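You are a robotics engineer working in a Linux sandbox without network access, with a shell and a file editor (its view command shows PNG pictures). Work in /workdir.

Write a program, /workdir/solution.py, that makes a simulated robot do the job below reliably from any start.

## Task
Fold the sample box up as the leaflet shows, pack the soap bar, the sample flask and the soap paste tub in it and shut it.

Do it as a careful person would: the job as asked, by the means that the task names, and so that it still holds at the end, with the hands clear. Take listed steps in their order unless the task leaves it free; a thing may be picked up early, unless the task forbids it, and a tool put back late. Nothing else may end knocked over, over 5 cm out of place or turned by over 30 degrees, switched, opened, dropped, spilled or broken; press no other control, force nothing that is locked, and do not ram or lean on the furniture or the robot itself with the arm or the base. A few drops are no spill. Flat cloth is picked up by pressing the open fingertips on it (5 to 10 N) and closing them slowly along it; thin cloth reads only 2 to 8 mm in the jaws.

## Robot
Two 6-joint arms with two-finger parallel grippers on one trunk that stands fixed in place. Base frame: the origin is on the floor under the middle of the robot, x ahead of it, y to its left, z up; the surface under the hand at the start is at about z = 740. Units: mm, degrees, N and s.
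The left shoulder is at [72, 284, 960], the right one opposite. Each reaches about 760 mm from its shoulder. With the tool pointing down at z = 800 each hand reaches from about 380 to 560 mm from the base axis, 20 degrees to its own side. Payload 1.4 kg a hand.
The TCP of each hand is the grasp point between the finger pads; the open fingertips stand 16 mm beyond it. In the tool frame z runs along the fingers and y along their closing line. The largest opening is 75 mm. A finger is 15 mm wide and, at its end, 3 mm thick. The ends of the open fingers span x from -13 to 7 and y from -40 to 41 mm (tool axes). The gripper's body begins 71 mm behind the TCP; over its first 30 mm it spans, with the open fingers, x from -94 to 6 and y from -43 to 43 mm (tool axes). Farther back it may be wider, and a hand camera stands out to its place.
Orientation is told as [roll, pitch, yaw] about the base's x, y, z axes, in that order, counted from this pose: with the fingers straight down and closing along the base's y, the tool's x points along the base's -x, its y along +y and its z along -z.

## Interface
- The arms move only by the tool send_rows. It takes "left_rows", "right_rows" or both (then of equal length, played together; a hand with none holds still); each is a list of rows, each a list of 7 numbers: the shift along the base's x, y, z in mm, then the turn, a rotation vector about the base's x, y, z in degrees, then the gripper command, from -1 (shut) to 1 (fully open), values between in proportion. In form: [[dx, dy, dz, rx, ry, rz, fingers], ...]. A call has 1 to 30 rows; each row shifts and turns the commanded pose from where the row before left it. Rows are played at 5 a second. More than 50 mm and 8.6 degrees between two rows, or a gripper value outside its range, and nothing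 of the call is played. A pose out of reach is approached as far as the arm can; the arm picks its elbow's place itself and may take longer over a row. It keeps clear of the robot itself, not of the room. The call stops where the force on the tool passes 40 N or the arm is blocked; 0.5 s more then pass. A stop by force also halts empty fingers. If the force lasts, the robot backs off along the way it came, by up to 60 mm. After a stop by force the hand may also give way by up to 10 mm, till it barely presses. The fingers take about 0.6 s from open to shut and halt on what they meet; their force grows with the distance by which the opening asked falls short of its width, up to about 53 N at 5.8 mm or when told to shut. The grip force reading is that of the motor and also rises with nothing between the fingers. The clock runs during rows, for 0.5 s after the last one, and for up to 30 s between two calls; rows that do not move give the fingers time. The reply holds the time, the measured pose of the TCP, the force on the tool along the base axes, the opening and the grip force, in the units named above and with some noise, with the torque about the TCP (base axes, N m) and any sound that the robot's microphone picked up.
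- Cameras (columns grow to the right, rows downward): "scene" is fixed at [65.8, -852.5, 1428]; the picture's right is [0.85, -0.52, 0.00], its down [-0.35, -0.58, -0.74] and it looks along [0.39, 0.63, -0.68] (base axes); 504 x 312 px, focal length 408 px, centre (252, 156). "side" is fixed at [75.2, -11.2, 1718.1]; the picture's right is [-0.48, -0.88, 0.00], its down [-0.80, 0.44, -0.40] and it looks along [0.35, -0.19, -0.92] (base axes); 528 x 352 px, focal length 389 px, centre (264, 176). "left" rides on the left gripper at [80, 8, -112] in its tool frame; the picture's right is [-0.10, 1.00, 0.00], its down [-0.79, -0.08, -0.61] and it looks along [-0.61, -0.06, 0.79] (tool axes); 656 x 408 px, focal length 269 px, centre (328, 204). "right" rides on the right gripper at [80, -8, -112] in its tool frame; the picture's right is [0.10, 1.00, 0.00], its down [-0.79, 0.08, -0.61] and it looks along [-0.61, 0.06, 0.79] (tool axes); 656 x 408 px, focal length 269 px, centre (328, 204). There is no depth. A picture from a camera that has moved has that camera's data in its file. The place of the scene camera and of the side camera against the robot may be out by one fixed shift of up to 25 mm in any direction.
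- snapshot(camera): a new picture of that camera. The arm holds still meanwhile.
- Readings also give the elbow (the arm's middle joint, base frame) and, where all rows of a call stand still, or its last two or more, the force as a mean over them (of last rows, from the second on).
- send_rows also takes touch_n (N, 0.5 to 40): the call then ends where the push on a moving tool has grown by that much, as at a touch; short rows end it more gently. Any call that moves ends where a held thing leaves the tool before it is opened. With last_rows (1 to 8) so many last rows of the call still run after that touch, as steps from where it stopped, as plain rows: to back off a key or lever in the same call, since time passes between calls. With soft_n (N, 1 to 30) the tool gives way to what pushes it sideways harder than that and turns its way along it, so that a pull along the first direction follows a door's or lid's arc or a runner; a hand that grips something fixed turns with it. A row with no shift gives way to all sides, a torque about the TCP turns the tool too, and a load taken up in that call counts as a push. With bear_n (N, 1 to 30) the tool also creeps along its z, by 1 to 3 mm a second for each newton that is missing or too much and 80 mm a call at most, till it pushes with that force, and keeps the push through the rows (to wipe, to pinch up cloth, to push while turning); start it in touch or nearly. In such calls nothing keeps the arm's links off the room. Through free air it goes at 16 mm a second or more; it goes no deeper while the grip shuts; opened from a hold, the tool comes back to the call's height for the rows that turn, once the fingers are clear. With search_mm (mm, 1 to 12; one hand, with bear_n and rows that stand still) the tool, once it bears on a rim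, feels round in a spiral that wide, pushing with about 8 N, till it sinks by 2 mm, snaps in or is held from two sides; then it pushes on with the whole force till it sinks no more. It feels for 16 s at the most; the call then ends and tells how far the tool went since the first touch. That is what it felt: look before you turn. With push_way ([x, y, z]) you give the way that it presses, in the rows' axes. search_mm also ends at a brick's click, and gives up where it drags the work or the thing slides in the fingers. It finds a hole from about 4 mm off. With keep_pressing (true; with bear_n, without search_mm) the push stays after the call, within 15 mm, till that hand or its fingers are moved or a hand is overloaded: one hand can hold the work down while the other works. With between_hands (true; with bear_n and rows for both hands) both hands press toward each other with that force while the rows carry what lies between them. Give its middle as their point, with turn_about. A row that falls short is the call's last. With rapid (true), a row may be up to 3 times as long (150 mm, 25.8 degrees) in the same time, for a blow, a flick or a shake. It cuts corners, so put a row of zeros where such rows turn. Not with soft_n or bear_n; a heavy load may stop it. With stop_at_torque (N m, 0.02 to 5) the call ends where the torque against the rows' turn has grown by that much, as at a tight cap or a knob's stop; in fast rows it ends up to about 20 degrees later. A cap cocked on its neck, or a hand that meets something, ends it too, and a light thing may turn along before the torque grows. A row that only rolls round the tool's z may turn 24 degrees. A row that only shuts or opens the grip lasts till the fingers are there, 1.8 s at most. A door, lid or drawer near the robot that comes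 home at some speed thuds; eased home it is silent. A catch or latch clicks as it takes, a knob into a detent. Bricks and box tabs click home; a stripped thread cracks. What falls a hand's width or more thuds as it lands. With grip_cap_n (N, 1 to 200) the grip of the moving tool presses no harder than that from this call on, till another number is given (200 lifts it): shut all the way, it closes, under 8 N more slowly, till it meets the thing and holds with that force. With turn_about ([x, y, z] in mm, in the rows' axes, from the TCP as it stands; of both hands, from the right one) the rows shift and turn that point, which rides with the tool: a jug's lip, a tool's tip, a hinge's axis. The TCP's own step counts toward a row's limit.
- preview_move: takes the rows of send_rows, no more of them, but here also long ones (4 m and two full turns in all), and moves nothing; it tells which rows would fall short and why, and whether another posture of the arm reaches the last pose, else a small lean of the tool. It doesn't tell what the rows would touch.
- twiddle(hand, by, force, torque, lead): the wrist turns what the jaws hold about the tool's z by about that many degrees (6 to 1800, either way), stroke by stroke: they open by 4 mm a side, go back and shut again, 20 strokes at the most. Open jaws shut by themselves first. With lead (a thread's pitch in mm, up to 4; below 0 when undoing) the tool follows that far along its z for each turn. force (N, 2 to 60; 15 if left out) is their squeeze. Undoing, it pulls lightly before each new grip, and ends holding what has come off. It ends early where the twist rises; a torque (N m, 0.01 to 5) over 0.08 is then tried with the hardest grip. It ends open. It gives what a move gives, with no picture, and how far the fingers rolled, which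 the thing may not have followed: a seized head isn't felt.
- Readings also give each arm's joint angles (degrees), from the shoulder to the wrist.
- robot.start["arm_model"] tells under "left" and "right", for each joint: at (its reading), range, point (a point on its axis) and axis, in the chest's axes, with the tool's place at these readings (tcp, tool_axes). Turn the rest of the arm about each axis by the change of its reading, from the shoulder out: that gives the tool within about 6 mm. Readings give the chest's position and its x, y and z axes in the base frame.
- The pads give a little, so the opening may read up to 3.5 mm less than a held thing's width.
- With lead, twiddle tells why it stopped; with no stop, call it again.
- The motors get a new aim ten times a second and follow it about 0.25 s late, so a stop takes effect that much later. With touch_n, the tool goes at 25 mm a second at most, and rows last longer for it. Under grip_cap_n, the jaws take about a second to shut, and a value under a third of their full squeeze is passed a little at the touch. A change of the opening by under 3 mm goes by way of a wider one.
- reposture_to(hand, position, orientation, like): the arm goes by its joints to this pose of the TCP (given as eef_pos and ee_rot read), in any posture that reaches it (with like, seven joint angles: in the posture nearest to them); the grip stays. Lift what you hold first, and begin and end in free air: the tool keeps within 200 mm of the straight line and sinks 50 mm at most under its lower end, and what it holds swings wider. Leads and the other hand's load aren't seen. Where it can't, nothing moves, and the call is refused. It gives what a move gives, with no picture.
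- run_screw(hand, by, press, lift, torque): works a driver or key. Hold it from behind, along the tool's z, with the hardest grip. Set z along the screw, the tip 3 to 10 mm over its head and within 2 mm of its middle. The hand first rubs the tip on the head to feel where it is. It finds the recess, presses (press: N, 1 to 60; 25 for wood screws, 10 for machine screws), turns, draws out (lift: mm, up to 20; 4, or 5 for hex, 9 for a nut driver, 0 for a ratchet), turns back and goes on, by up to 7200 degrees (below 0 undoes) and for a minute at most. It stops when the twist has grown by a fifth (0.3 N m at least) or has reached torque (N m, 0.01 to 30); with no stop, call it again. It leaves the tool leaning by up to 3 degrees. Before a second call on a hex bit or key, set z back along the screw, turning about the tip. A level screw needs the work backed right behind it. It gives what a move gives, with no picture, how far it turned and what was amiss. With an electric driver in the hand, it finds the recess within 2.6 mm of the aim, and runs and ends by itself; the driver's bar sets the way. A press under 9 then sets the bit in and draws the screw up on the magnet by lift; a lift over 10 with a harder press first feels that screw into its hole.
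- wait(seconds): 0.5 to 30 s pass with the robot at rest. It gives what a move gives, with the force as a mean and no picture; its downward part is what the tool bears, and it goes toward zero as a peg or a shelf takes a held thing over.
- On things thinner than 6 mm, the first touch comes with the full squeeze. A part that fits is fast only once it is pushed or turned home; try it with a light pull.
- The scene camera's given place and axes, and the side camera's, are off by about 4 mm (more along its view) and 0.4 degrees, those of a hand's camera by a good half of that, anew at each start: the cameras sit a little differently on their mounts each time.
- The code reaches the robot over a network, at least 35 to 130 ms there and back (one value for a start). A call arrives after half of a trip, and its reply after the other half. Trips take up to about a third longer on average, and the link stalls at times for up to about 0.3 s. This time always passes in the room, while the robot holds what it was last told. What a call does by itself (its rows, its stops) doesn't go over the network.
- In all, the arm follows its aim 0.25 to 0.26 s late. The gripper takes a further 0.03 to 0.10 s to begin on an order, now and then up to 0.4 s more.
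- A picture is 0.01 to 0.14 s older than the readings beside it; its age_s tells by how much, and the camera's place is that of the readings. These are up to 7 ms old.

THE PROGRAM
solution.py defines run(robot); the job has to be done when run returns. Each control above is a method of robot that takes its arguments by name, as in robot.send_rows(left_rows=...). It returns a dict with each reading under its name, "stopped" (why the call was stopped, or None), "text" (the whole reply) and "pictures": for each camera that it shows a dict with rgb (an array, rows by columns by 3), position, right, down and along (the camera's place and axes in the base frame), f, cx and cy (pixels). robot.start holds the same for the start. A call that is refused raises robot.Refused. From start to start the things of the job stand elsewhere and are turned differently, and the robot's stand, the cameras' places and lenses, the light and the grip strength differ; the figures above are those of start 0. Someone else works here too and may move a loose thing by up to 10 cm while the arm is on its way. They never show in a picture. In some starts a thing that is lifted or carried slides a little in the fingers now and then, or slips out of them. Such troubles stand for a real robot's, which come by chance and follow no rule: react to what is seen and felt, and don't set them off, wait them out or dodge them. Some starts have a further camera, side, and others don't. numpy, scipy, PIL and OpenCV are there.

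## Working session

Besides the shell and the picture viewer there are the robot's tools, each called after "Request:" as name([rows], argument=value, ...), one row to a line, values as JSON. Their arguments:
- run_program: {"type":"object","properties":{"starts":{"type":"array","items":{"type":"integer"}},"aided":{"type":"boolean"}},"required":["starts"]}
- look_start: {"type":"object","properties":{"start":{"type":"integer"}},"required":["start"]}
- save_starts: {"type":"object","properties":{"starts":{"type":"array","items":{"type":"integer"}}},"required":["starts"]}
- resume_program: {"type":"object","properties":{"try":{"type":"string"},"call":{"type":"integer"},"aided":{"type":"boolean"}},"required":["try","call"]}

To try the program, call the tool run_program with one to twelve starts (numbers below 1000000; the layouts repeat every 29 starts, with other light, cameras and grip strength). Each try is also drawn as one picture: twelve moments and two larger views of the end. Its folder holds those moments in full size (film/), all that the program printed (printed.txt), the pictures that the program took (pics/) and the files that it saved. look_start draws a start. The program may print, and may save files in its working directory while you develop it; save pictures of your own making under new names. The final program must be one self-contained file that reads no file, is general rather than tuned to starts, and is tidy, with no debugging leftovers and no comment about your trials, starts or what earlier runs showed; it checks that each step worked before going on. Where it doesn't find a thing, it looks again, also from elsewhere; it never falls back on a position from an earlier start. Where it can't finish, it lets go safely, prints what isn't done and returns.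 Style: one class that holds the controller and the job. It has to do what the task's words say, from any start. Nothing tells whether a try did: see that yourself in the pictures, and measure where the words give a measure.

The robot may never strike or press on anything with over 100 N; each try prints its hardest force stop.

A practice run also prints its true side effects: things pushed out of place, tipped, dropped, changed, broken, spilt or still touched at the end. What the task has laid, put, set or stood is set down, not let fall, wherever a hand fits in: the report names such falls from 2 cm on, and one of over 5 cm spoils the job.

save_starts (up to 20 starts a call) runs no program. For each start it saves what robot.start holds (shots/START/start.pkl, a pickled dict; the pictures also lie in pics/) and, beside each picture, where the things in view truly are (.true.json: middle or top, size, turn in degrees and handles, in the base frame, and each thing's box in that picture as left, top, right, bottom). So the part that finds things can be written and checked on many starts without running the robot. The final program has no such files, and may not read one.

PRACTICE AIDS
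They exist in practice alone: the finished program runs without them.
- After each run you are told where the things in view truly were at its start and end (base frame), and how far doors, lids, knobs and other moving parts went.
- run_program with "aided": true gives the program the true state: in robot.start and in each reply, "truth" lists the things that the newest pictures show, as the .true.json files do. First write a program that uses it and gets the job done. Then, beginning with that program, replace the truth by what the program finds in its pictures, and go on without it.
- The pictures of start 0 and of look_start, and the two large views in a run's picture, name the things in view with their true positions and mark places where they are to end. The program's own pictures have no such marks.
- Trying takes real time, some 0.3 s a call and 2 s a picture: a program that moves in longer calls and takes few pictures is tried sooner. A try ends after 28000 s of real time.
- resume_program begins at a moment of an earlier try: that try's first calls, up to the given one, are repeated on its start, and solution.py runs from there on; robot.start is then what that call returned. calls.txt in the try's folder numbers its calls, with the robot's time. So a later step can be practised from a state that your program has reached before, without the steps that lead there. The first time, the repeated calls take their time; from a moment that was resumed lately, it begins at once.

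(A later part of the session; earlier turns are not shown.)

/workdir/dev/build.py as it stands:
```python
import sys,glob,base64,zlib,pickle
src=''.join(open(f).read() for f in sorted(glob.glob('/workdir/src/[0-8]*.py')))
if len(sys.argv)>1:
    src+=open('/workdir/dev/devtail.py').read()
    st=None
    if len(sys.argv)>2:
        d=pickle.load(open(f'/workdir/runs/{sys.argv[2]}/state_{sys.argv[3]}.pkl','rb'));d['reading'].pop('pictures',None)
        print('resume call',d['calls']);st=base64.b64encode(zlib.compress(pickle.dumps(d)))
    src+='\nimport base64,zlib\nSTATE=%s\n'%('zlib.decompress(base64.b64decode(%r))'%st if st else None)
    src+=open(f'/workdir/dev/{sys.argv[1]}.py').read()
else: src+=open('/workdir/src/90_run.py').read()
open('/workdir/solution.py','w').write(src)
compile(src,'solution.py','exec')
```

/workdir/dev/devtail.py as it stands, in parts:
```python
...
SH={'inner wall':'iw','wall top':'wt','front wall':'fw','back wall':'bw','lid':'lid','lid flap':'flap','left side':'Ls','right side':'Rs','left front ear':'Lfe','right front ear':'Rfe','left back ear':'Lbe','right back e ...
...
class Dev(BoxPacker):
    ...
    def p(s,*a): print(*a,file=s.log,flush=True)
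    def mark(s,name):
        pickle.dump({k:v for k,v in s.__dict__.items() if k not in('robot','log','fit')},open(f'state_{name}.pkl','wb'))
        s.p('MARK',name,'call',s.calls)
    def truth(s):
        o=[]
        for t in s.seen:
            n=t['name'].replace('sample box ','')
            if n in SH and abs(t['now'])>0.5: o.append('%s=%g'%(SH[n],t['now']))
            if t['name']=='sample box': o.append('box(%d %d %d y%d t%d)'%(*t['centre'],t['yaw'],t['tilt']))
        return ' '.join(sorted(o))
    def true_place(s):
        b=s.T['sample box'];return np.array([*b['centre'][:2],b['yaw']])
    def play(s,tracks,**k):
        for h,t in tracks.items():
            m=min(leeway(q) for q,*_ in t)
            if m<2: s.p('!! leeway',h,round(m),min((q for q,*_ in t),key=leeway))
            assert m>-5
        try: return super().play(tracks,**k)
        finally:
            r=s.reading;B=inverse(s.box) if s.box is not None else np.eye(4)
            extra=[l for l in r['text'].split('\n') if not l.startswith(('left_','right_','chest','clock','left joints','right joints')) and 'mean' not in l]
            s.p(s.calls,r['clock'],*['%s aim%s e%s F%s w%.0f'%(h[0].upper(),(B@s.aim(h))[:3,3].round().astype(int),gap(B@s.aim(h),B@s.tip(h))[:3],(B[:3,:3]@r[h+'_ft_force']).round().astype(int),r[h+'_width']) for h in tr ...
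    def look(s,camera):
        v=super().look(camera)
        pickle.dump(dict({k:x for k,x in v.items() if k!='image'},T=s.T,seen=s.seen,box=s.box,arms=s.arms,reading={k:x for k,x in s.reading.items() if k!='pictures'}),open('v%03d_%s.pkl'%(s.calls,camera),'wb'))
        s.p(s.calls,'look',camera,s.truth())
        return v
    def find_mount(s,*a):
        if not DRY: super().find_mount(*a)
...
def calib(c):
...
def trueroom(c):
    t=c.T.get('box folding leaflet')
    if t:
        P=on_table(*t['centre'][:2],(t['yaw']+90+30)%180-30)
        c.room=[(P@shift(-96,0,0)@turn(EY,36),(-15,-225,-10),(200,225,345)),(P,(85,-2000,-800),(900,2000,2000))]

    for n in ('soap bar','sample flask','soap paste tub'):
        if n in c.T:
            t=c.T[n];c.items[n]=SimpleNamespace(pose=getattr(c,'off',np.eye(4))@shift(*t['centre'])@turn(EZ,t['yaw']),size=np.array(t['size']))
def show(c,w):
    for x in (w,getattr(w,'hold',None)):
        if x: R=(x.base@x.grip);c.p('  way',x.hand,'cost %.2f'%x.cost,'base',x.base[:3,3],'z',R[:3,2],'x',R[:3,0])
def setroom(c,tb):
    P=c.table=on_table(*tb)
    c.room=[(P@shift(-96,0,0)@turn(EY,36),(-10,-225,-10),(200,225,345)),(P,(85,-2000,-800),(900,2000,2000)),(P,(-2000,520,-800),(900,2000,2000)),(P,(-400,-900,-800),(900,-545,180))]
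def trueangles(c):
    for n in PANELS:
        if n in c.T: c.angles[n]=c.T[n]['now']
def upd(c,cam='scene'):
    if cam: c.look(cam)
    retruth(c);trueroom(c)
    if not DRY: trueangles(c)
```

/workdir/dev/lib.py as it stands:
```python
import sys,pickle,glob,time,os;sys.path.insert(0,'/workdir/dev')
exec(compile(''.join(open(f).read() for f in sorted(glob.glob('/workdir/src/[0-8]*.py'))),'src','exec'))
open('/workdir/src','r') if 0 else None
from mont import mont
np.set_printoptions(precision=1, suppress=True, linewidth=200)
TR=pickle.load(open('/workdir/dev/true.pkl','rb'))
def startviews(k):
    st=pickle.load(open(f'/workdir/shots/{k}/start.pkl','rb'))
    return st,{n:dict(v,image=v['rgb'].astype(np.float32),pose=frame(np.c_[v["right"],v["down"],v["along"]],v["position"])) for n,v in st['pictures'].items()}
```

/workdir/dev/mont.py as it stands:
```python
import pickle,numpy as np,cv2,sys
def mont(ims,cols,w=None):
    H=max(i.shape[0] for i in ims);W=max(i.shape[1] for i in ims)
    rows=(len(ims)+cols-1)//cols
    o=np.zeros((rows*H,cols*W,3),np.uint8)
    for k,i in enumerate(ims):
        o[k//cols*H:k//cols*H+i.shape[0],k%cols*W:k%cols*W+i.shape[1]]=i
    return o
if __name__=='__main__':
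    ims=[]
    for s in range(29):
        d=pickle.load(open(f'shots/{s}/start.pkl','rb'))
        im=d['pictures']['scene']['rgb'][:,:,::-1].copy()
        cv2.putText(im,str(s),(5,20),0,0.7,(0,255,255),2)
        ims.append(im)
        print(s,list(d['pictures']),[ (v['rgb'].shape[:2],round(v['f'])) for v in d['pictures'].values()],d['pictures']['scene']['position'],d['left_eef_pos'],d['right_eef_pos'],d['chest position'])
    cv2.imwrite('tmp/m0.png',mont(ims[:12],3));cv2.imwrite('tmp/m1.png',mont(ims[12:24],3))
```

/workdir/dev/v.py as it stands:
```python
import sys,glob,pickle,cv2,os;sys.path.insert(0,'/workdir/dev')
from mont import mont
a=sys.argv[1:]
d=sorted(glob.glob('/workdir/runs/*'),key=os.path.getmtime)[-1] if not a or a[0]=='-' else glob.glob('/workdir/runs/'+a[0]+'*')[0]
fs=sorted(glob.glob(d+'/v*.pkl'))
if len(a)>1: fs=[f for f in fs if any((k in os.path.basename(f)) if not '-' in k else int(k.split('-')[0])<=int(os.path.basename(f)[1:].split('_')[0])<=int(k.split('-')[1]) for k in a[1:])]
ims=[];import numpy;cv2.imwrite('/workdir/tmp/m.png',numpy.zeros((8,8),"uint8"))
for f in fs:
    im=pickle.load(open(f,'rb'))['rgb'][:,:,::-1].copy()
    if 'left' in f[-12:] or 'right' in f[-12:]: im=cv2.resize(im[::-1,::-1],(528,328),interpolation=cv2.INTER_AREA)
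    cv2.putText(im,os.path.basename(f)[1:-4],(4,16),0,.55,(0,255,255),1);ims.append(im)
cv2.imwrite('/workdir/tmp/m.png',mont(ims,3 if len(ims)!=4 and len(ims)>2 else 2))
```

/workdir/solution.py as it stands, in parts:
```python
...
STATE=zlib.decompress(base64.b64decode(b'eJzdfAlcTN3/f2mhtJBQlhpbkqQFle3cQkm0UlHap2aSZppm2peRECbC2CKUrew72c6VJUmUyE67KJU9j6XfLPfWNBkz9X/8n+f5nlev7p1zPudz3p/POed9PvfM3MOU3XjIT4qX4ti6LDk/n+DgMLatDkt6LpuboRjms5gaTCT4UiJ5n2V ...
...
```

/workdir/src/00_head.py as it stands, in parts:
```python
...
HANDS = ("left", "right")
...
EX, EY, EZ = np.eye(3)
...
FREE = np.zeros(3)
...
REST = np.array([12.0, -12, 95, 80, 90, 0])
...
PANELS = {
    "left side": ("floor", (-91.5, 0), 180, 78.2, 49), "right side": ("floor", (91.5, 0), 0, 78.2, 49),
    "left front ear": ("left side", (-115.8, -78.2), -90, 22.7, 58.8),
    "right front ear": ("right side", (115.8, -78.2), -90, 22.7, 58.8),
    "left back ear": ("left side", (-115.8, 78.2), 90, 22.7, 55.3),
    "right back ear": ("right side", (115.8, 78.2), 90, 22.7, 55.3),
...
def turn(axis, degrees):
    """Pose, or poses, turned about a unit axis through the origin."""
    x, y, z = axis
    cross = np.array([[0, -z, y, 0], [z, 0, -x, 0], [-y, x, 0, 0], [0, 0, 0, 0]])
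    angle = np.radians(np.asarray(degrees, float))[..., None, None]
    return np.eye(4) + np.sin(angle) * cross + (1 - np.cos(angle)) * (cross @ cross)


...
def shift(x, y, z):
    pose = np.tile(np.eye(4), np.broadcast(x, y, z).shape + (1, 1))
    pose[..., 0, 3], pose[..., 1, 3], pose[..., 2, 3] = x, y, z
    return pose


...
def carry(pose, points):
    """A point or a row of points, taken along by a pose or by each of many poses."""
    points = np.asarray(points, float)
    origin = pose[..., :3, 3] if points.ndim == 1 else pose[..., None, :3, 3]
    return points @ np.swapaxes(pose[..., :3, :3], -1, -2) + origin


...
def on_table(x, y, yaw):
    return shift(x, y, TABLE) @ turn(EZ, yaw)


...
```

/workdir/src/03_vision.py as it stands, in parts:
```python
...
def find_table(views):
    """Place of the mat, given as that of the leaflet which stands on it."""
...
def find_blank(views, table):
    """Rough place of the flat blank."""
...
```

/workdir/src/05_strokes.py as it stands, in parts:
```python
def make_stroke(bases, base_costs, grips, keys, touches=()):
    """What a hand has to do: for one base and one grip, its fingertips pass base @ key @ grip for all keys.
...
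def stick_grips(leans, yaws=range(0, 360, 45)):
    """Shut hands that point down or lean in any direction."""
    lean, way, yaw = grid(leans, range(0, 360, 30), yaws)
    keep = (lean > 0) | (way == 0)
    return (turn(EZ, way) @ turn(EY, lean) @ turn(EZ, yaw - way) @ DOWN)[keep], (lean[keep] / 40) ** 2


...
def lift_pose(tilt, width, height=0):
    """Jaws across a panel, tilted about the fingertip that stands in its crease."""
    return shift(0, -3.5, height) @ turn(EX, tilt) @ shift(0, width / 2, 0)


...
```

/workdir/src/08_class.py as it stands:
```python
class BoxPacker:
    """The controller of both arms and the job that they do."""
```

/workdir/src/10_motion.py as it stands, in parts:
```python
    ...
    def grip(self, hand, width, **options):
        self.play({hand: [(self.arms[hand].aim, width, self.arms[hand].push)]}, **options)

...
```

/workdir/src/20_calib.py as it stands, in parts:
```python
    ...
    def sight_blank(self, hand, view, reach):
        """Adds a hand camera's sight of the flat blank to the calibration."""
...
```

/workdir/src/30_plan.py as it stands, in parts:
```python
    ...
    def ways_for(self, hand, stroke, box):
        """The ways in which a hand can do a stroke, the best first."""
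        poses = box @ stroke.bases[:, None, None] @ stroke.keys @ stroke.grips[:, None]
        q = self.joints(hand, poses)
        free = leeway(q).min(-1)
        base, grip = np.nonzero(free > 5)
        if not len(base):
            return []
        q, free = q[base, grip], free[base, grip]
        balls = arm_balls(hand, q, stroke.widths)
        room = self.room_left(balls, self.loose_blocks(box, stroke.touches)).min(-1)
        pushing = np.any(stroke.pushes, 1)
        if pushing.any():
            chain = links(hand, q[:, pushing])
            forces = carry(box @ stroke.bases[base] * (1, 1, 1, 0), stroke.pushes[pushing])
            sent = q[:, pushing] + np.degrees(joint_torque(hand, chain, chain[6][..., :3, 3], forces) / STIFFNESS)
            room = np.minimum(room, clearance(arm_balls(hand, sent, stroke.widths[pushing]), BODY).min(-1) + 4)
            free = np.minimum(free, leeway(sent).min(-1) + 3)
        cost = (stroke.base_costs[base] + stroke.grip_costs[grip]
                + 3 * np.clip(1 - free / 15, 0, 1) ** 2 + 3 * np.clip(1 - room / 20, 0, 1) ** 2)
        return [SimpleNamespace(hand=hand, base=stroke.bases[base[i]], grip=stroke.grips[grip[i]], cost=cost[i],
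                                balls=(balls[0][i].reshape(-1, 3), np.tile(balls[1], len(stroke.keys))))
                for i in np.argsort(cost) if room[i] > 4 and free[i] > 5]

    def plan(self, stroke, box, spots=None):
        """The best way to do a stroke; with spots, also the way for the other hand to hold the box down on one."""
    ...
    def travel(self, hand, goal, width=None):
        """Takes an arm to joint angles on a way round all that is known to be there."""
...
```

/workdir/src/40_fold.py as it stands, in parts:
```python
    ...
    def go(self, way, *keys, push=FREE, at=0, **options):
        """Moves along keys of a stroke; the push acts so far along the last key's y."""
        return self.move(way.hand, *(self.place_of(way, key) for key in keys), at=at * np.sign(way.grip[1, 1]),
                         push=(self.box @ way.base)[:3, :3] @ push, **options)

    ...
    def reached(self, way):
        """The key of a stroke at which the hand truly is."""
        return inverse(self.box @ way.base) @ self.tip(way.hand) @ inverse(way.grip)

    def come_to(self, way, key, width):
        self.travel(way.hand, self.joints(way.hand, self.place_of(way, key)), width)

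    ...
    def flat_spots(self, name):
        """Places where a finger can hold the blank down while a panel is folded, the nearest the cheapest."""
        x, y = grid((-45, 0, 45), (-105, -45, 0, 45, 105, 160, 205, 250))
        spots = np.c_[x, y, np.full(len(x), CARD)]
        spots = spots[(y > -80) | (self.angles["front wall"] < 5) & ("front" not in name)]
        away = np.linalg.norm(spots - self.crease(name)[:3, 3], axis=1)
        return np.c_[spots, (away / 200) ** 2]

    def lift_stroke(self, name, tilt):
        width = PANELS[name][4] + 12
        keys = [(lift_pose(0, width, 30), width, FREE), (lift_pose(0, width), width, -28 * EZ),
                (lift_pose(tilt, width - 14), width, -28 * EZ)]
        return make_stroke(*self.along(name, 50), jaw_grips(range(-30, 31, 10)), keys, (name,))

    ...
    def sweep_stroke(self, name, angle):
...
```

```bash
cd /workdir && dev/l | cut -c1-180 | grep -v way; python3 dev/v.py - 39-999
```

```text
/workdir/runs/028_start4
39 77.8 R aim[-118    0   31] e[-2.8 -2.8 -3.2] F[1 0 2] w61  box(429 -103 741 y-19 t0)
40 79.2 R aim[-116    0    8] e[-0.4 -2.  -0.8] F[1 0 1] w61  box(429 -103 741 y-19 t0)
41 80.3 R aim[-116    0    0] e[ 0.3 -1.6  3.4] F[0 0 4] w61  box(429 -103 741 y-19 t0)
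42 82.3 R aim[-116    0    0] e[-2.8 -5.  -3.1] F[ 0  2 32] w61  box(429 -103 741 y-19 t0)
43 88.1 R aim[-116    0    0] e[-2.6 -5.7 -4.3] F[-2  0 30] w59  box(428 -103 741 y-18 t0)
44 90.8 R aim[-115    0   14] e[15.1 -0.8 -8.9] F[ 1 -2 27] w24  box(428 -103 741 y-18 t0)
45 92.8 R aim[-115    0   14] e[-1.3 -3.1  3.9] F[0 0 6] w64  box(428 -103 741 y-18 t0)
46 94.1 R aim[-119    0   48] e[-2.4 -1.9  1. ] F[2 4 0] w64  box(427 -103 741 y-18 t0)
False
47 97.5 R aim[ -81 -179  306] e[-1.8  0.1  2. ] F[2 1 2] w64  box(427 -103 741 y-18 t0)
48 look scene box(427 -103 741 y-18 t0)
49 101.1 R aim[  45 -105   28] e[ 0.  -0.1 -1.2] F[-5 -1  0] w0  box(427 -103 741 y-18 t0)
50 102.4 R aim[  45 -105    4] e[-1.5 -0.4  0.6] F[ 0 -1  1] w0  box(427 -103 741 y-18 t0)
51 104.0 R aim[  45 -105    4] e[ 1.3 -0.2 -5.3] F[ 2  1 22] w0  box(427 -103 741 y-18 t0)
52 108.3 L aim[-117    0   44] e[-5.   1.1 -1.1] F[-3  3  1] w61  box(427 -103 741 y-18 t0)
53 109.9 L aim[-117    0   11] e[-3.2  0.3 -0.2] F[0 0 1] w61  box(427 -103 741 y-18 t0)
54 111.0 L aim[-117    0   11] e[ 2.3  2.3 -0.2] F[-3  3  2] w61  box(427 -103 741 y-18 t0)
55 112.0 L aim[-117    0   11] e[1.4 0.8 0. ] F[-3  3  1] w61  box(427 -103 741 y-18 t0)
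56 113.0 L aim[-110    0   11] e[-0.1  0.7  0.4] F[-4  4  2] w61  box(427 -103 741 y-18 t0)
57 114.8 L aim[-104    0   19] e[15.3 -1.7  4. ] F[ 0 -1 -3] w61  box(427 -103 741 y-18 t0)
58 116.7 L aim[-91   0  34] e[28.8 -9.9  9.9] F[-4  4  0] w61  box(427 -103 741 y-18 t0)
59 118.5 L aim[-72   0  42] e[27.2 -6.3 11.3] F[-4  4  0] w61  box(427 -103 741 y-18 t0)
60 120.4 L aim[-55   0  43] e[33.9 -6.9 11.4] F[-5  4  0] w61  box(427 -103 741 y-18 t0)
61 122.2 L aim[-42   0  37] e[22.9 -1.7 -0.5] F[-6  4  0] w61  box(427 -103 741 y-18 t0)
63 135.6 L aim[-72   0  42] e[ 3.1  1.  -5. ] F[ 5 -4 -1] w61  box(427 -103 742 y-18 t0)
64 137.0 L aim[-70   0  78] e[ 1.1  0.8 -5.5] F[ 0  0 -2] w61  box(427 -103 742 y-18 t0)
65 look left box(427 -103 742 y-18 t0)
66 141.2 L aim[-226  297  307] e[ 0.2 -1.1  1.7] F[3 0 3] w61  box(427 -103 742 y-18 t0)
67 142.9 R aim[  45 -105    4] e[-1.1  0.  -2.8] F[3 0 7] w0  box(427 -103 742 y-18 t0)
68 144.1 R aim[  45 -105   28] e[-0.3  1.2 -2.7] F[ 0  0 -3] w0  box(427 -103 742 y-18 t0)
69 147.3 R aim[ -82 -177  306] e[-0.1 -0.5  2.7] F[ 2 -1  1] w0  box(427 -103 742 y-18 t0)
70 look scene box(427 -103 742 y-18 t0)
MARK l call 70
71 151.1 R aim[119   0  32] e[-2.7 -5.1 -3.8] F[-4 -4  0] w61  box(427 -103 742 y-18 t0)
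72 152.6 R aim[117   0   9] e[0.1 0.6 1.3] F[-7 -4  0] w61  box(427 -103 742 y-18 t0)
73 153.6 R aim[117   0   1] e[-1.5 -0.5 -0.2] F[1 1 2] w61  box(427 -103 742 y-18 t0)
74 155.6 R aim[117   0   1] e[-3.  -2.6 -8. ] F[-4  1 28] w60  box(427 -103 741 y-18 t0)
75 157.1 R aim[118  -1  -1] e[0. 0. 0.] F[ 0 -1  0] w57 stopped in row 1 (right hand): the force on the tool passed its limit at 40 N (the readings are from after the stop); the co
76 161.1 R aim[98 -2  5] e[0. 0. 0.] F[0 1 1] w5 stopped in row 13 (right hand): the arm was blocked (hand on something outside); the commanded pose is now the measured one stops s
77 163.1 R aim[98 -2  5] e[16.   5.  16.2] F[ 0 -1  6] w64  stops so far: 2, the hardest at 40 N Rs=2.9 box(428 -102 741 y-19 t0)
78 164.8 R aim[118   0  52] e[ 3.4  2.6 -3. ] F[-4 -3  0] w64  stops so far: 2, the hardest at 40 N Rs=2.9 box(426 -101 741 y-19 t0)
False
79 168.2 R aim[ -82 -177  306] e[-5.8 -2.  -4.2] F[1 2 2] w64  stops so far: 2, the hardest at 40 N Rs=2.9 box(426 -101 741 y-19 t0)
80 look scene Rs=2.9 box(426 -101 741 y-19 t0)
81 172.5 L aim[ 45 105  28] e[5.3 2.5 0.7] F[-10   3   2] w0  stops so far: 2, the hardest at 40 N Rs=2.9 box(426 -101 741 y-19 t0)
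82 173.8 L aim[ 45 105   4] e[5.8 1.5 2.2] F[0 1 2] w0  stops so far: 2, the hardest at 40 N Rs=2.9 box(426 -101 741 y-19 t0)
83 175.4 L aim[ 45 105   4] e[ 4.   1.6 -6.1] F[ 2  1 21] w0  stops so far: 2, the hardest at 40 N Rs=2.9 box(426 -101 741 y-19 t0)
84 178.9 R aim[116 -50  40] e[-5.  -2.8 -8.1] F[-4 -3  0] w61  stops so far: 2, the hardest at 40 N Rs=2.9 box(426 -101 741 y-19 t0)
85 180.5 R aim[116 -50   7] e[-4.6 -2.  -4.3] F[ 1 -1  3] w61  stops so far: 2, the hardest at 40 N Rs=2.7 box(426 -101 741 y-19 t0)
86 181.5 R aim[116 -50   7] e[-4.2 -2.7 -4.8] F[5 3 2] w61  stops so far: 2, the hardest at 40 N Rs=2.7 box(426 -101 741 y-19 t0)
87 182.6 R aim[116 -50   7] e[-2.4 -2.2 -3.1] F[-1 -1 -2] w61  stops so far: 2, the hardest at 40 N Rs=2.7 box(426 -101 741 y-19 t0)
88 183.6 R aim[116 -50   7] e[2.1 0.9 1.3] F[-1 -1 -1] w61  stops so far: 2, the hardest at 40 N Rs=2.7 box(426 -101 741 y-19 t0)
89 184.6 R aim[109 -50   7] e[ 3.2 -1.8 -4.7] F[ 7  2 -1] w61  stops so far: 2, the hardest at 40 N Rs=2.7 box(426 -101 741 y-19 t0)
90 186.5 R aim[103 -50  15] e[-0.3 -3.  -8.9] F[10  3 -2] w61  stops so far: 2, the hardest at 40 N Rs=5.8 box(424 -99 742 y-20 t0)
91 188.3 R aim[ 90 -50  30] e[ -0.9  -6.9 -13. ] F[10  0 -2] w61  stops so far: 2, the hardest at 40 N Lbe=3.5 Rbe=3 Rs=8.6 box(416 -91 747 y-24 t4) bw=3.7
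92 190.1 R aim[ 71 -50  38] e[-26.6  -5.9 -11.8] F[ 5  3 -1] w61  stops so far: 2, the hardest at 40 N Lbe=0.6 Rbe=0.6 Rs=4.4 box(415 -90 742 y-25 t0)
93 192.0 R aim[ 54 -50  38] e[-42.  -14.8 -14.6] F[ 5  3 -2] w61  stops so far: 2, the hardest at 40 N Lbe=0.6 Rbe=0.6 Rs=4.4 box(415 -90 742 y-25 t0)
94 193.8 R aim[ 41 -50  33] e[-38.5 -14.6 -18.6] F[ 5  3 -2] w61  stops so far: 2, the hardest at 40 N Lbe=0.6 Rbe=0.6 Rs=4.4 box(415 -90 742 y-25 t0)
96 207.1 R aim[ 71 -50  38] e[-2.9  1.9 -2. ] F[-5 -3  1] w61  stops so far: 2, the hardest at 40 N Lbe=0.6 Rbe=0.6 Rs=4.4 box(415 -90 742 y-25 t0)
97 208.5 R aim[ 69 -50  74] e[-1.   1.1 -6.6] F[ 0  0 -2] w61  stops so far: 2, the hardest at 40 N Lbe=0.6 Rbe=0.6 Rs=4.4 box(415 -90 742 y-25 t0)
98 look right Lbe=0.6 Rbe=0.6 Rs=4.4 box(415 -90 742 y-25 t0)
99 211.7 R aim[ -77 -180  306] e[-5.7 -1.9 -3.9] F[0 1 1] w61  stops so far: 2, the hardest at 40 N Lbe=0.6 Rbe=0.6 Rs=4.4 box(415 -90 742 y-25 t0)
100 213.3 L aim[ 45 105   4] e[ 2.4  2.1 -1.7] F[0 1 7] w0  stops so far: 2, the hardest at 40 N Lbe=0.6 Rbe=0.6 Rs=4.4 box(415 -90 742 y-25 t0)
101 214.6 L aim[ 45 105  28] e[ 7.2 -0.5 -1.3] F[ 1  0 -2] w0  stops so far: 2, the hardest at 40 N Lbe=0.6 Rbe=0.6 Rs=4.4 box(415 -90 742 y-25 t0)
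102 218.6 L aim[-230  291  307] e[6.  0.4 3.1] F[ 2 -1  1] w0  stops so far: 2, the hardest at 40 N Lbe=0.6 Rs=4.4 box(415 -90 742 y-25 t0)
103 look scene Lbe=0.6 Rs=4.4 box(415 -90 742 y-25 t0)
MARK r call 103
```

View /workdir/tmp/m.png

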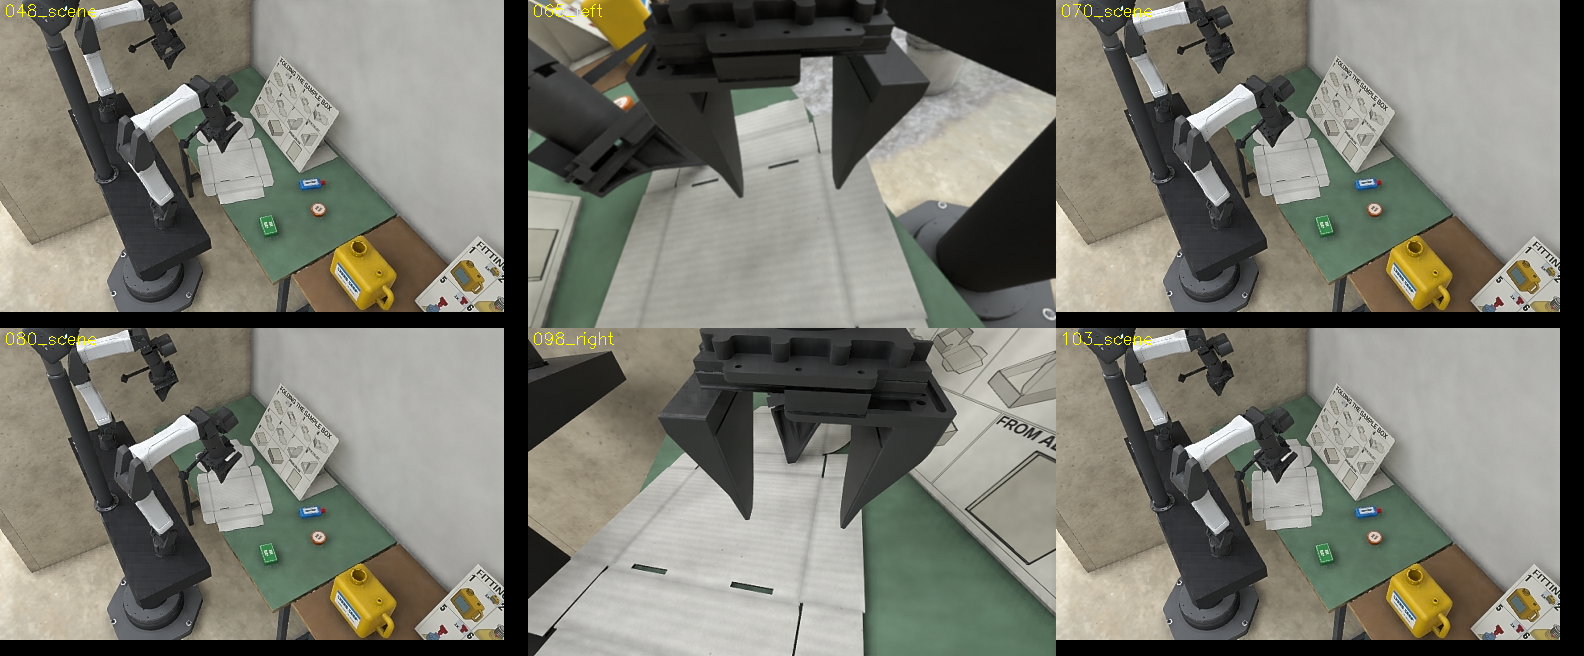

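```bash
cd /workdir && cat >> dev/lib.py <<'E'
exec(open('/workdir/dev/devtail.py').read())
TB=pickle.load(open('/workdir/dev/tables.pkl','rb'))
def offline(k):
    st=pickle.load(open(f'/workdir/shots/{k}/start.pkl','rb'))
    c=BoxPacker(SimpleNamespace(start=st));c.T=dict(TR[k][3]);c.T.pop('box folding leaflet',0);trueroom(c);setroom(c,TB[k]);c.box=on_table(*TR[k][:3])
    for a in c.arms.values(): a.aim=REST
    return c
E
cat > dev/s4.py <<'E'
exec(open('dev/lib.py').read())
for k in range(29):
    c=offline(k);t0=time.time();o=[]
    for n in ('left side','right side','inner wall','left lid wing','right lid wing','lid flap'):
        ws=[c.plan(c.lift_stroke(n,t),c.box) for t in (30,45)]+[c.plan(c.sweep_stroke(n,140),c.box,c.flat_spots(n))]
        o.append(' '.join('%s%.1f'%(w.hand[0],w.cost) if w else ' -  ' for w in ws))
    print('%2d %3d'%(k,TB[k][2]),' | '.join(o),'%.1f'%(time.time()-t0))
E
python3 dev/s4.py
```

```text
 0   0  -    -    -   | r0.0 r0.6 r1.1 | r0.0 r0.6 r1.1 | r0.9 r1.4 l3.2 | l0.0 l0.6 l1.0 | l0.1 l0.6 l1.1 1.4
 1  46 l0.1 l0.7 r1.4 | l0.4 l0.6 l1.2 | l0.0 l0.6 l1.5 |  -    -    -   | l2.4  -   l2.0 |  -    -    -   0.9
 2  90 l0.4 l1.1 r2.0 | l0.4 l1.1 l1.6 | l0.0 l0.9 l2.3 |  -    -    -   |  -    -    -   |  -    -    -   0.7
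 3   0 l0.0 l0.7 r1.2 | l0.1 l0.6 l1.0 | l0.1 l0.6 r1.7 | l0.0 l0.6 l1.4 | l0.0 l0.6 l1.7 | l0.0 l0.6 l1.8 0.9
 4   0 r0.0 r0.7 l1.1 | r0.2 r0.7 r1.1 | r0.0 r0.6 r1.0 | r1.1 r2.2 l0.9 |  -    -   r3.6 | l0.1 l0.6 l1.4 1.0
 5   0 r0.1  -   r1.0 | r1.8 r2.8  -   | r0.0 r0.6 r1.0 | l0.1 l2.4 l0.9 | l0.2 l0.7 l1.2 | l0.0 l0.6 l1.0 1.0
 6  46 l0.0 l0.6 r1.4 | l0.1 l0.6 l1.1 | r0.2 r0.7 r1.4 | l0.9 l1.8 r1.7 | l0.0 l0.7 l1.2 | l0.8 l1.2 l1.4 1.2
 7  46 l0.1 l0.6 r1.0 | l0.1 l0.6 l1.4 | r0.2 r0.6 r1.5 |  -    -    -   | l1.0 l2.2 l1.8 |  -    -    -   1.0
 8  44 l1.5 l2.0 r2.5 | l0.1 l0.7 l1.5 | l0.1 r0.6 r2.2 |  -    -    -   |  -    -    -   |  -    -    -   0.9
 9  45 l0.0 l0.6 r1.4 | l0.0 l0.6 l1.3 | r0.1 r0.7 r1.2 | l1.4 l1.9 l4.6 | l0.2 l0.7 l1.5 | l0.7 l0.8 l1.9 1.0
10   0 l0.1 l0.6 r1.4 | l0.0 l0.6 l1.2 | l0.0 l0.6 r1.3 |  -    -    -   | l0.2 l1.1 l1.1 | l0.8 l1.1 l2.2 1.0
11  46 l0.0 l0.6 l1.3 | l0.0 l0.6 l1.0 | l0.0 l0.6 r1.2 | l1.3 l2.0 l4.7 | l0.8 l0.9 l2.4 | l1.6  -   l2.5 1.0
12  90 l0.2 l0.8 r1.3 | l0.1 l0.7 l1.1 | l0.0 l0.6 l1.5 |  -    -    -   |  -    -    -   |  -    -    -   0.7
13  46 l0.1 l0.6 r1.0 | l0.0 l0.6 l1.0 | r0.1 r0.6 r1.2 |  -    -    -   | l0.3 l1.3 l1.4 |  -    -    -   1.0
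14  45 l0.1 l0.6 r1.2 | l0.0 l0.6 l1.5 | r0.5 r1.0 r1.6 | l2.1 l2.1 r2.1 | l0.2 l1.1 l1.4 |  -    -    -   1.1
15  46 l0.5 l1.0 r1.2 | l0.0 l0.6 l1.4 | l0.0 l0.6 r1.9 |  -    -    -   | l1.6  -   l1.9 |  -    -    -   1.0
16  45 l0.1 l0.6 r1.1 | l0.0 l0.6 l1.2 | r0.2 r0.6 r1.1 |  -    -    -   | l0.5 l2.0 l1.4 |  -    -    -   1.0
17   2 r0.6 l1.1 l1.0 | l0.0 l0.6 l1.0 | l0.1 l0.6 r1.2 | l0.0 l0.7 l1.2 | l0.0 l0.6 l1.5 | l0.0 l0.6 l1.6 1.2
18  44 l0.1 l0.6 r1.1 | l0.1 l0.6 l1.2 | r0.2 r0.9 r1.3 | l0.4 l0.9 r2.5 | l0.3 l0.7 l1.6 | l0.1 l0.7 l1.1 1.0
19  45 l0.0 l0.6 r1.0 | l0.0 l0.6 l1.1 | l0.1 l0.6 r1.3 | l2.1 l2.1 l5.6 | l0.2 l1.1 l1.4 | l2.1  -   l2.7 1.0
20  46 l0.0 l0.6 r1.1 | l0.0 l0.6 l1.1 |  -    -   r2.4 | l1.1 l2.0 r2.1 | l0.4 l2.0 l1.4 |  -    -    -   1.0
21  45 l0.0 l0.6 r1.0 | l0.0 l0.6 l1.2 | r0.5 r1.0 r1.6 | l1.5 l2.0 r2.0 | l0.2 l0.9 l1.3 |  -    -    -   1.3
22  44 l0.1 l0.7 r1.0 |  -    -    -   | l0.0 l0.6 r1.7 |  -    -    -   | l1.3 l2.0 l1.7 |  -    -    -   0.9
23  90 l0.2 l0.8 r1.6 | l0.2 l0.7 l1.2 | l0.0 l0.6 l1.9 |  -    -    -   |  -    -    -   |  -    -    -   0.7
24  45 l0.2 l0.7 r1.2 | l0.0 l0.6 l1.5 | r0.0 r0.6 r1.5 |  -    -    -   | l1.0  -   l1.8 |  -    -    -   1.0
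25  48 l0.1 l0.6 r1.2 | l0.0 l0.6 l1.1 | l0.1 l0.6 r1.8 |  -    -    -   | l2.9  -   l2.1 |  -    -    -   1.0
26  90 l0.1 l0.7  -   | l0.8 l0.8 l2.4 | l0.0 l0.6 l1.7 |  -    -    -   |  -    -    -   |  -    -    -   0.4
27  90 l0.0 l0.6 r1.9 | l0.1 l0.7 l1.6 | l0.0 l0.6 l1.5 |  -    -    -   |  -    -    -   |  -    -    -   0.6
28  45 l0.0 l0.6 r1.1 | l0.7 l0.7 l2.0 | l0.3 l1.0 r1.9 | l0.4 l1.1 r2.1 | l0.1 l0.7 l1.1 | l0.7 l0.9 l1.7 1.0
```

```bash
cd /workdir && cat > dev/f2.py <<'E'
def trial(c,n,way,extra,P,cap,tilts,speed=25):
    L=PANELS[n][4];w=L+extra;h=way.hand
    c.p('--- trial',n,extra,P,cap)
    outer=lambda y,z,t:shift(0,y,z)@turn(EX,t)@shift(0,-w/2,0)
    c.come_to(way,outer(L+7,25,-8),w)
    c.go(way,outer(L+7,-1.5,-8),speed=30,push=-3*EZ,at=w/2)
    c.go(way,outer(L-3,-1.5,-8),speed=20,push=np.array([0,-2,-3]),at=w/2)
    y=carry(c.reached(way),w/2*EY)[1];c.p('outer at',round(y-L,1))
    if y>L-2:
        c.go(way,outer(L-3,-1.5,-8),speed=20,push=np.array([0,-4,-3]),at=w/2)
        y=carry(c.reached(way),w/2*EY)[1];c.p('outer at',round(y-L,1))
    c.go(way,outer(y,-1.5,-3),push=np.array([0,0,-6]),at=0)
    c.go(way,push=-P*EZ,at=-w/2*0.7)
    c.grip(h,0,grip_cap_n=cap);c.look(h)
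    w=c.reading[h+'_width']
    for t in tilts:
        if c.reading[h+'_width']<L-8: break
        c.go(way,shift(0,y-L,0)@lift_pose(t,w),push=-P*EZ,at=-w/2*1.3,speed=speed)
    c.look(h)
    ok=c.reading[h+'_width']>L-8
    c.go(way,width=L+15,grip_cap_n=200)
    c.go(way,lift_pose(10,L+15,40))
    upd(c,h)
    return ok
def run(robot):
    c=Dev(robot,STATE);setroom(c,(740,215,0));trueroom(c)
    calib(c);upd(c)
    for n,sets in (('left side',((3,20,12),(3,20,18),(0,24,20))),('right side',((0,15,12),(0,20,18),(3,24,20))),('left lid wing',((6,20,10),(3,20,25))),('right lid wing',((3,12,20),(3,20,20))),('lid flap',((3,20,30),(3,20,15)))):
        for s in sets:
            w=c.plan(c.lift_stroke(n,35),c.box);show(c,w)
            if trial(c,n,w,*s,(8,20,35)): break
        c.travel(w.hand,REST)
    c.mark('a')
E
python3 - <<'E'
s=open('/workdir/dev/devtail.py').read()
s=s.replace("and 'mean' not in l]","and 'mean' not in l and 'stops so far' not in l]")
s=s.replace("""        return ' '.join(sorted(o))
""","""        new=[x for x in sorted(o) if s.__dict__.setdefault('told',{}).get(x[:3])!=x];s.told.update({x[:3]:x for x in new})
        return ' '.join(new)
""").replace("if n in SH and abs(t['now'])>0.5: o.append('%s=%g'%(SH[n],t['now']))","if n in SH and (abs(t['now'])>0.5 or (SH[n]+'=')[:3] in getattr(s,'told',{})): o.append('%s=%.0f'%(SH[n],t['now']+1e-3))")
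open('/workdir/dev/devtail.py','w').write(s)
E
python3 dev/build.py f2; python3 dev/dry.py 3
```

```text
    self.swing(hand, stops, width)
    ~~~~~~~~~~^^^^^^^^^^^^^^^^^^^^
  File "/workdir/solution.py", line 503, in swing
    self.play({hand: [(q, width, np.zeros(4)) for q in rows]})
    ~~~~~~~~~^^^^^^^^^^^^^^^^^^^^^^^^^^^^^^^^^^^^^^^^^^^^^^^^^
  File "/workdir/solution.py", line 905, in play
    assert m>-5
           ^^^^
AssertionError
```

Request:
run_program(starts=[3], aided=true)

```text
start 3: the program crashed; ended at 0 s after 0 calls; force stops 0; side effects: none; picture: runs/029_start3/film.png
truly, at the start (base frame, mm): sample box middle [432.0, 201.0, 741.0], turned 22.0 degrees; soap bar middle [463.0, -67.0, 751.0], turned 164.0 degrees; sample box inside top [432.0, 202.0, 743.0], turned 22.0 degrees; sample flask middle [383.0, -172.0, 750.0], turned -1.0 degrees; soap paste tub middle [563.0, -175.0, 750.0], turned -31.0 degrees; sample box left side middle [324.0, 158.0, 741.0], turned to 0.0 degrees (shut 90.0, open 0.0); sample box left front ear middle [364.0, 58.0, 741.0], turned to -0.0 degrees (shut 90.0, open 0.0); sample box left back ear middle [286.0, 256.0, 741.0], turned to 0.0 degrees (shut 90.0, open 0.0); sample box inner wall middle [491.0, 50.0, 741.0], turned to -0.0 degrees (shut 90.0, open 0.0); sample box front wall middle [471.0, 102.0, 741.0], turned to -0.0 degrees (shut 90.0, open 0.0); sample box wall top middle [481.0, 76.0, 741.0], turned to -0.0 degrees (shut 90.0, open 0.0); sample box back wall middle [393.0, 299.0, 741.0], turned to -0.0 degrees (shut 90.0, open 0.0); sample box left lid wing middle [257.0, 358.0, 741.0], turned to 0.0 degrees (shut 90.0, open 0.0); sample box right side middle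 [540.0, 243.0, 741.0], turned to 0.0 degrees (shut 90.0, open 0.0); sample box right front ear middle [580.0, 143.0, 741.0], turned to -0.0 degrees (shut 90.0, open 0.0); sample box lid middle [356.0, 393.0, 741.0], turned to -0.0 degrees (shut 90.0, open 0.0)
truly, at the end (base frame, mm): sample box middle [432.0, 201.0, 741.0], turned 22.0 degrees; soap bar middle [463.0, -67.0, 751.0], turned 164.0 degrees; sample box inside top [432.0, 202.0, 743.0], turned 22.0 degrees; sample flask middle [383.0, -172.0, 750.0], turned -1.0 degrees; soap paste tub middle [563.0, -175.0, 750.0], turned -31.0 degrees; sample box left side middle [324.0, 158.0, 741.0], turned to 0.0 degrees (shut 90.0, open 0.0); sample box left front ear middle [364.0, 58.0, 741.0], turned to -0.0 degrees (shut 90.0, open 0.0); sample box left back ear middle [286.0, 256.0, 741.0], turned to 0.0 degrees (shut 90.0, open 0.0); sample box inner wall middle [491.0, 50.0, 741.0], turned to -0.0 degrees (shut 90.0, open 0.0); sample box front wall middle [471.0, 102.0, 741.0], turned to -0.0 degrees (shut 90.0, open 0.0); sample box wall top middle [481.0, 76.0, 741.0], turned to -0.0 degrees (shut 90.0, open 0.0); sample box back wall middle [393.0, 299.0, 741.0], turned to -0.0 degrees (shut 90.0, open 0.0); sample box left lid wing middle [257.0, 358.0, 741.0], turned to 0.0 degrees (shut 90.0, open 0.0); sample box right side middle [540.0, 243.0, 741.0], turned to 0.0 degrees (shut 90.0, open 0.0); sample box right front ear middle [580.0, 143.0, 741.0], turned to -0.0 degrees (shut 90.0, open 0.0); sample box lid middle [356.0, 393.0, 741.0], turned to -0.0 degrees (shut 90.0, open 0.0)
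truly, parts that move: sample box left side turns from 90 (shut) to 0 (open) degrees: 0 at the start, 0 to 0 on the way, 0 at the end; sample box left front ear turns from 90 (shut) to 0 (open) degrees: -0 at the start, -0 to -0 on the way, -0 at the end; sample box left back ear turns from 90 (shut) to 0 (open) degrees: 0 at the start, 0 to 0 on the way, 0 at the end; sample box inner wall turns from 90 (shut) to 0 (open) degrees: -0 at the start, -0 to -0 on the way, -0 at the end; sample box front wall turns from 90 (shut) to 0 (open) degrees: -0 at the start, -0 to -0 on the way, -0 at the end; sample box wall top turns from 90 (shut) to 0 (open) degrees: -0 at the start, -0 to -0 on the way, -0 at the end; sample box back wall turns from 90 (shut) to 0 (open) degrees: -0 at the start, -0 to -0 on the way, -0 at the end; sample box left lid wing turns from 90 (shut) to 0 (open) degrees: 0 at the start, 0 to 0 on the way, 0 at the end
Traceback (most recent call last):
  File "solution.py", line 1
    syntax error
           ^^^^^
SyntaxError: invalid syntax
```

```bash
cd /workdir && dev/l cal | cut -c1-150 | sed 's/  */ /g'
```

```text
/workdir/runs/029_start3awk: fatal: cannot open file `/workdir/runs/029_start3/log.txt' for reading: No such file or directory
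```

```bash
cd /workdir && cat >> src/05_strokes.py <<'E'
def view_stroke(target, distances, width=75):
    """Holding the hand's camera on a point of the box."""
    grips, costs = stick_grips((0, 20, 40), range(0, 360, 30))
    distances = np.array(distances, float)
    grips = grips[:, None] @ shift(0.42 * distances - 80, 0, 128 - 0.91 * distances)
    grips, costs = grips.reshape(-1, 4, 4), np.repeat(costs, len(distances))
    high = grips[:, 2, 3] + target[2] - width / 2 * np.abs(grips[:, 2, 1]) > 45
    return make_stroke([shift(*target)], [0], (grips[high], costs[high]), [(np.eye(4), width, FREE)])


def furniture(table, margin):
    """The leaflet, two walls and the things on the next table, as blocks."""
    blocks = [(table @ shift(-96, 0, 0) @ turn(EY, 36), (0, -215, 0), (200, 215, 330)), (table, (100, -999, -700), (999, 999, 999)),
              (table, (-999, 535, -700), (999, 999, 999)), (table, (-380, -999, -700), (999, -565, 170))]
    return [(pose, np.subtract(low, margin), np.add(high, margin)) for pose, low, high in blocks]


E
cat >> src/20_calib.py <<'E'
    def survey(self):
        """Finds the table and the blank, and calibrates both arms and the fixed camera on the blank."""
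        self.room = furniture(on_table(*find_table([self.look("scene")])), 35)
        for hand in HANDS:
            self.travel(hand, REST, 75)
        scene = self.look("scene")
        self.table = on_table(*find_table([scene]))
        self.room = furniture(self.table, 35)
        rough = find_blank([scene], self.table)
        self.places, self.place, self.box = [rough], 0, on_table(*rough)
        views = []
        for hand in HANDS:
            ways = self.ways_for(hand, view_stroke((0, -10, 0), (220, 280)), self.box)
            ways, used = [way for way in ways if way.cost < ways[0].cost + 1.6], []
            way = max(ways, key=lambda way: way.grip[2, 3] - 40 * way.cost)
            for _ in range(6):
                self.travel(hand, way.q[0])
                view = self.look(hand)
                if not used:
                    self.find_mount(hand, [view, self.robot.start["pictures"][hand]])
                if self.sight_blank(hand, view, 18 if any(s.hand == hand for s in self.sightings) else 54):
                    views.append(view)
                used.append(way.q[0])
                way = max(ways, key=lambda way: np.linalg.norm((way.q - used) * (1, 1, 1, 1, 1.5, 0.7), axis=1).min())
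            self.travel(hand, REST)
        for view, sighting in zip(views, self.sightings):
            view["pose"] = self.box @ sighting.camera
        self.scene_shift = shift(*(self.places[0] - rough)[:2], 0)
        scene["pose"] = self.scene_shift @ scene["pose"]
        self.table = on_table(*find_table(views + [scene]))
        self.room = furniture(self.table, 10)

E
python3 - <<'E'
s=open('/workdir/src/30_plan.py').read()
s=s.replace("cost=cost[i],\n","cost=cost[i], q=q[i],\n")
open('/workdir/src/30_plan.py','w').write(s)
s=open('/workdir/dev/f2.py').read()
s=s.replace("setroom(c,(740,215,0));trueroom(c)\n    calib(c);upd(c)","c.survey();c.p('table',c.table[:2]);upd(c);c.mark('cal')")
open('/workdir/dev/f2.py','w').write(s)
s=open('/workdir/dev/devtail.py').read()
i=s.index("    t=c.T.get('box folding leaflet')");j=s.index("    for n in ('soap bar'")
s=s[:i]+s[j:]
i=s.index("    c.room=[(P@shift(-96");j=s.index("def trueangles")
s=s[:i]+"    c.room=furniture(P,10)\n"+s[j:]
open('/workdir/dev/devtail.py','w').write(s)
E
python3 dev/build.py f2; python3 dev/dry.py 3
```

```text
    self.swing(hand, stops, width)
    ~~~~~~~~~~^^^^^^^^^^^^^^^^^^^^
  File "/workdir/solution.py", line 520, in swing
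    self.play({hand: [(q, width, np.zeros(4)) for q in rows]})
    ~~~~~~~~~^^^^^^^^^^^^^^^^^^^^^^^^^^^^^^^^^^^^^^^^^^^^^^^^^
  File "/workdir/solution.py", line 954, in play
    assert m>-5
           ^^^^
AssertionError
```

```bash
cd /workdir && tail -5 tmp/dry/log.txt
```

```text
67 look left 
68 0.0 L aim[-124  104  310] e[-1.   4.6  8.3] F[-1  0  0] w64   
  way left cost 0.15 base [91.5  0.   1.4] z [ 0.  -0.2 -1. ] x [-0.   1.  -0.2]
--- trial right side 0 15 12
!! leeway left -9 [  6.9  85.9   6.3  90.4  77.5 -62.6]
```

```bash
cd /workdir && python3 - <<'E'
s=open('/workdir/src/40_fold.py').read()
s=s.replace("""        keys = [(lift_pose(0, width, 30), width, FREE), (lift_pose(0, width), width, -28 * EZ),
                (lift_pose(tilt, width - 14), width, -28 * EZ)]""","""        keys = [(shift(0, 6, 0) @ lift_pose(-8, width, 30), width, FREE), (lift_pose(-3, width), width, -22 * EZ),
                (lift_pose(tilt, width - 14), width, -22 * EZ)]""")
open('/workdir/src/40_fold.py','w').write(s)
E
python3 dev/build.py f2; python3 dev/dry.py 3
```

```text
dry ok 5s
```

Request:
run_program(starts=[3], aided=true)

```text
start 3: the program crashed; ended at 211 s after 124 calls; force stops 0; side effects: sample box on the floor; picture: runs/030_start3/film.png
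truly, at the start (base frame, mm): sample box middle [432.0, 201.0, 741.0], turned 22.0 degrees; soap bar middle [463.0, -67.0, 751.0], turned 164.0 degrees; sample box inside top [432.0, 202.0, 743.0], turned 22.0 degrees; sample flask middle [383.0, -172.0, 750.0], turned -1.0 degrees; soap paste tub middle [563.0, -175.0, 750.0], turned -31.0 degrees; sample box left side middle [324.0, 158.0, 741.0], turned to 0.0 degrees (shut 90.0, open 0.0); sample box left front ear middle [364.0, 58.0, 741.0], turned to -0.0 degrees (shut 90.0, open 0.0); sample box left back ear middle [286.0, 256.0, 741.0], turned to 0.0 degrees (shut 90.0, open 0.0); sample box inner wall middle [491.0, 50.0, 741.0], turned to -0.0 degrees (shut 90.0, open 0.0); sample box front wall middle [471.0, 102.0, 741.0], turned to -0.0 degrees (shut 90.0, open 0.0); sample box wall top middle [481.0, 76.0, 741.0], turned to -0.0 degrees (shut 90.0, open 0.0); sample box back wall middle [393.0, 299.0, 741.0], turned to -0.0 degrees (shut 90.0, open 0.0); sample box left lid wing middle [257.0, 358.0, 741.0], turned to 0.0 degrees (shut 90.0, open 0.0); sample box right side middle [540.0, 243.0, 741.0], turned to 0.0 degrees (shut 90.0, open 0.0); sample box right front ear middle [580.0, 143.0, 741.0], turned to -0.0 degrees (shut 90.0, open 0.0); sample box lid middle [356.0, 393.0, 741.0], turned to -0.0 degrees (shut 90.0, open 0.0)
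truly, at the end (base frame, mm): sample box middle [-44.0, 336.0, 30.0], turned -173.0 degrees; soap bar middle [463.0, -67.0, 751.0], turned 164.0 degrees; sample box inside top [-44.0, 337.0, 29.0], turned -173.0 degrees; sample flask middle [383.0, -172.0, 750.0], turned -1.0 degrees; soap paste tub middle [563.0, -175.0, 750.0], turned -31.0 degrees; refill can middle [530.0, -485.0, 823.0], turned -90.0 degrees
truly, parts that move: sample box left side turns from 90 (shut) to 0 (open) degrees: 0 at the start, 0 to 0.2 on the way, 0.2 at the end; sample box left front ear turns from 90 (shut) to 0 (open) degrees: -0 at the start, -0 to 0.1 on the way, 0.1 at the end; sample box left back ear turns from 90 (shut) to 0 (open) degrees: 0 at the start, 0 to 0.3 on the way, 0.3 at the end; sample box inner wall turns from 90 (shut) to 0 (open) degrees: -0 at the start, -0 to -0 on the way, -0 at the end; sample box front wall turns from 90 (shut) to 0 (open) degrees: -0 at the start, -0 to 0.3 on the way, -0 at the end; sample box wall top turns from 90 (shut) to 0 (open) degrees: -0 at the start, -0 to -0 on the way, -0 at the end; sample box back wall turns from 90 (shut) to 0 (open) degrees: -0 at the start, -0.2 to 0.1 on the way, -0 at the end; sample box left lid wing turns from 90 (shut) to 0 (open) degrees: 0 at the start, -0.3 to 0 on the way, -0.3 at the end
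Traceback (most recent call last):
  File "solution.py", line 1047, in run
    if trial(c,n,w,*s,(8,20,35)): break
       ~~~~~^^^^^^^^^^^^^^^^^^^^
  File "solution.py", line 1019, in trial
    L=PANELS[n][4];w=L+extra;h=way.hand
                               ^^^^^^^^
AttributeError: 'NoneType' object has no attribute 'hand'
```

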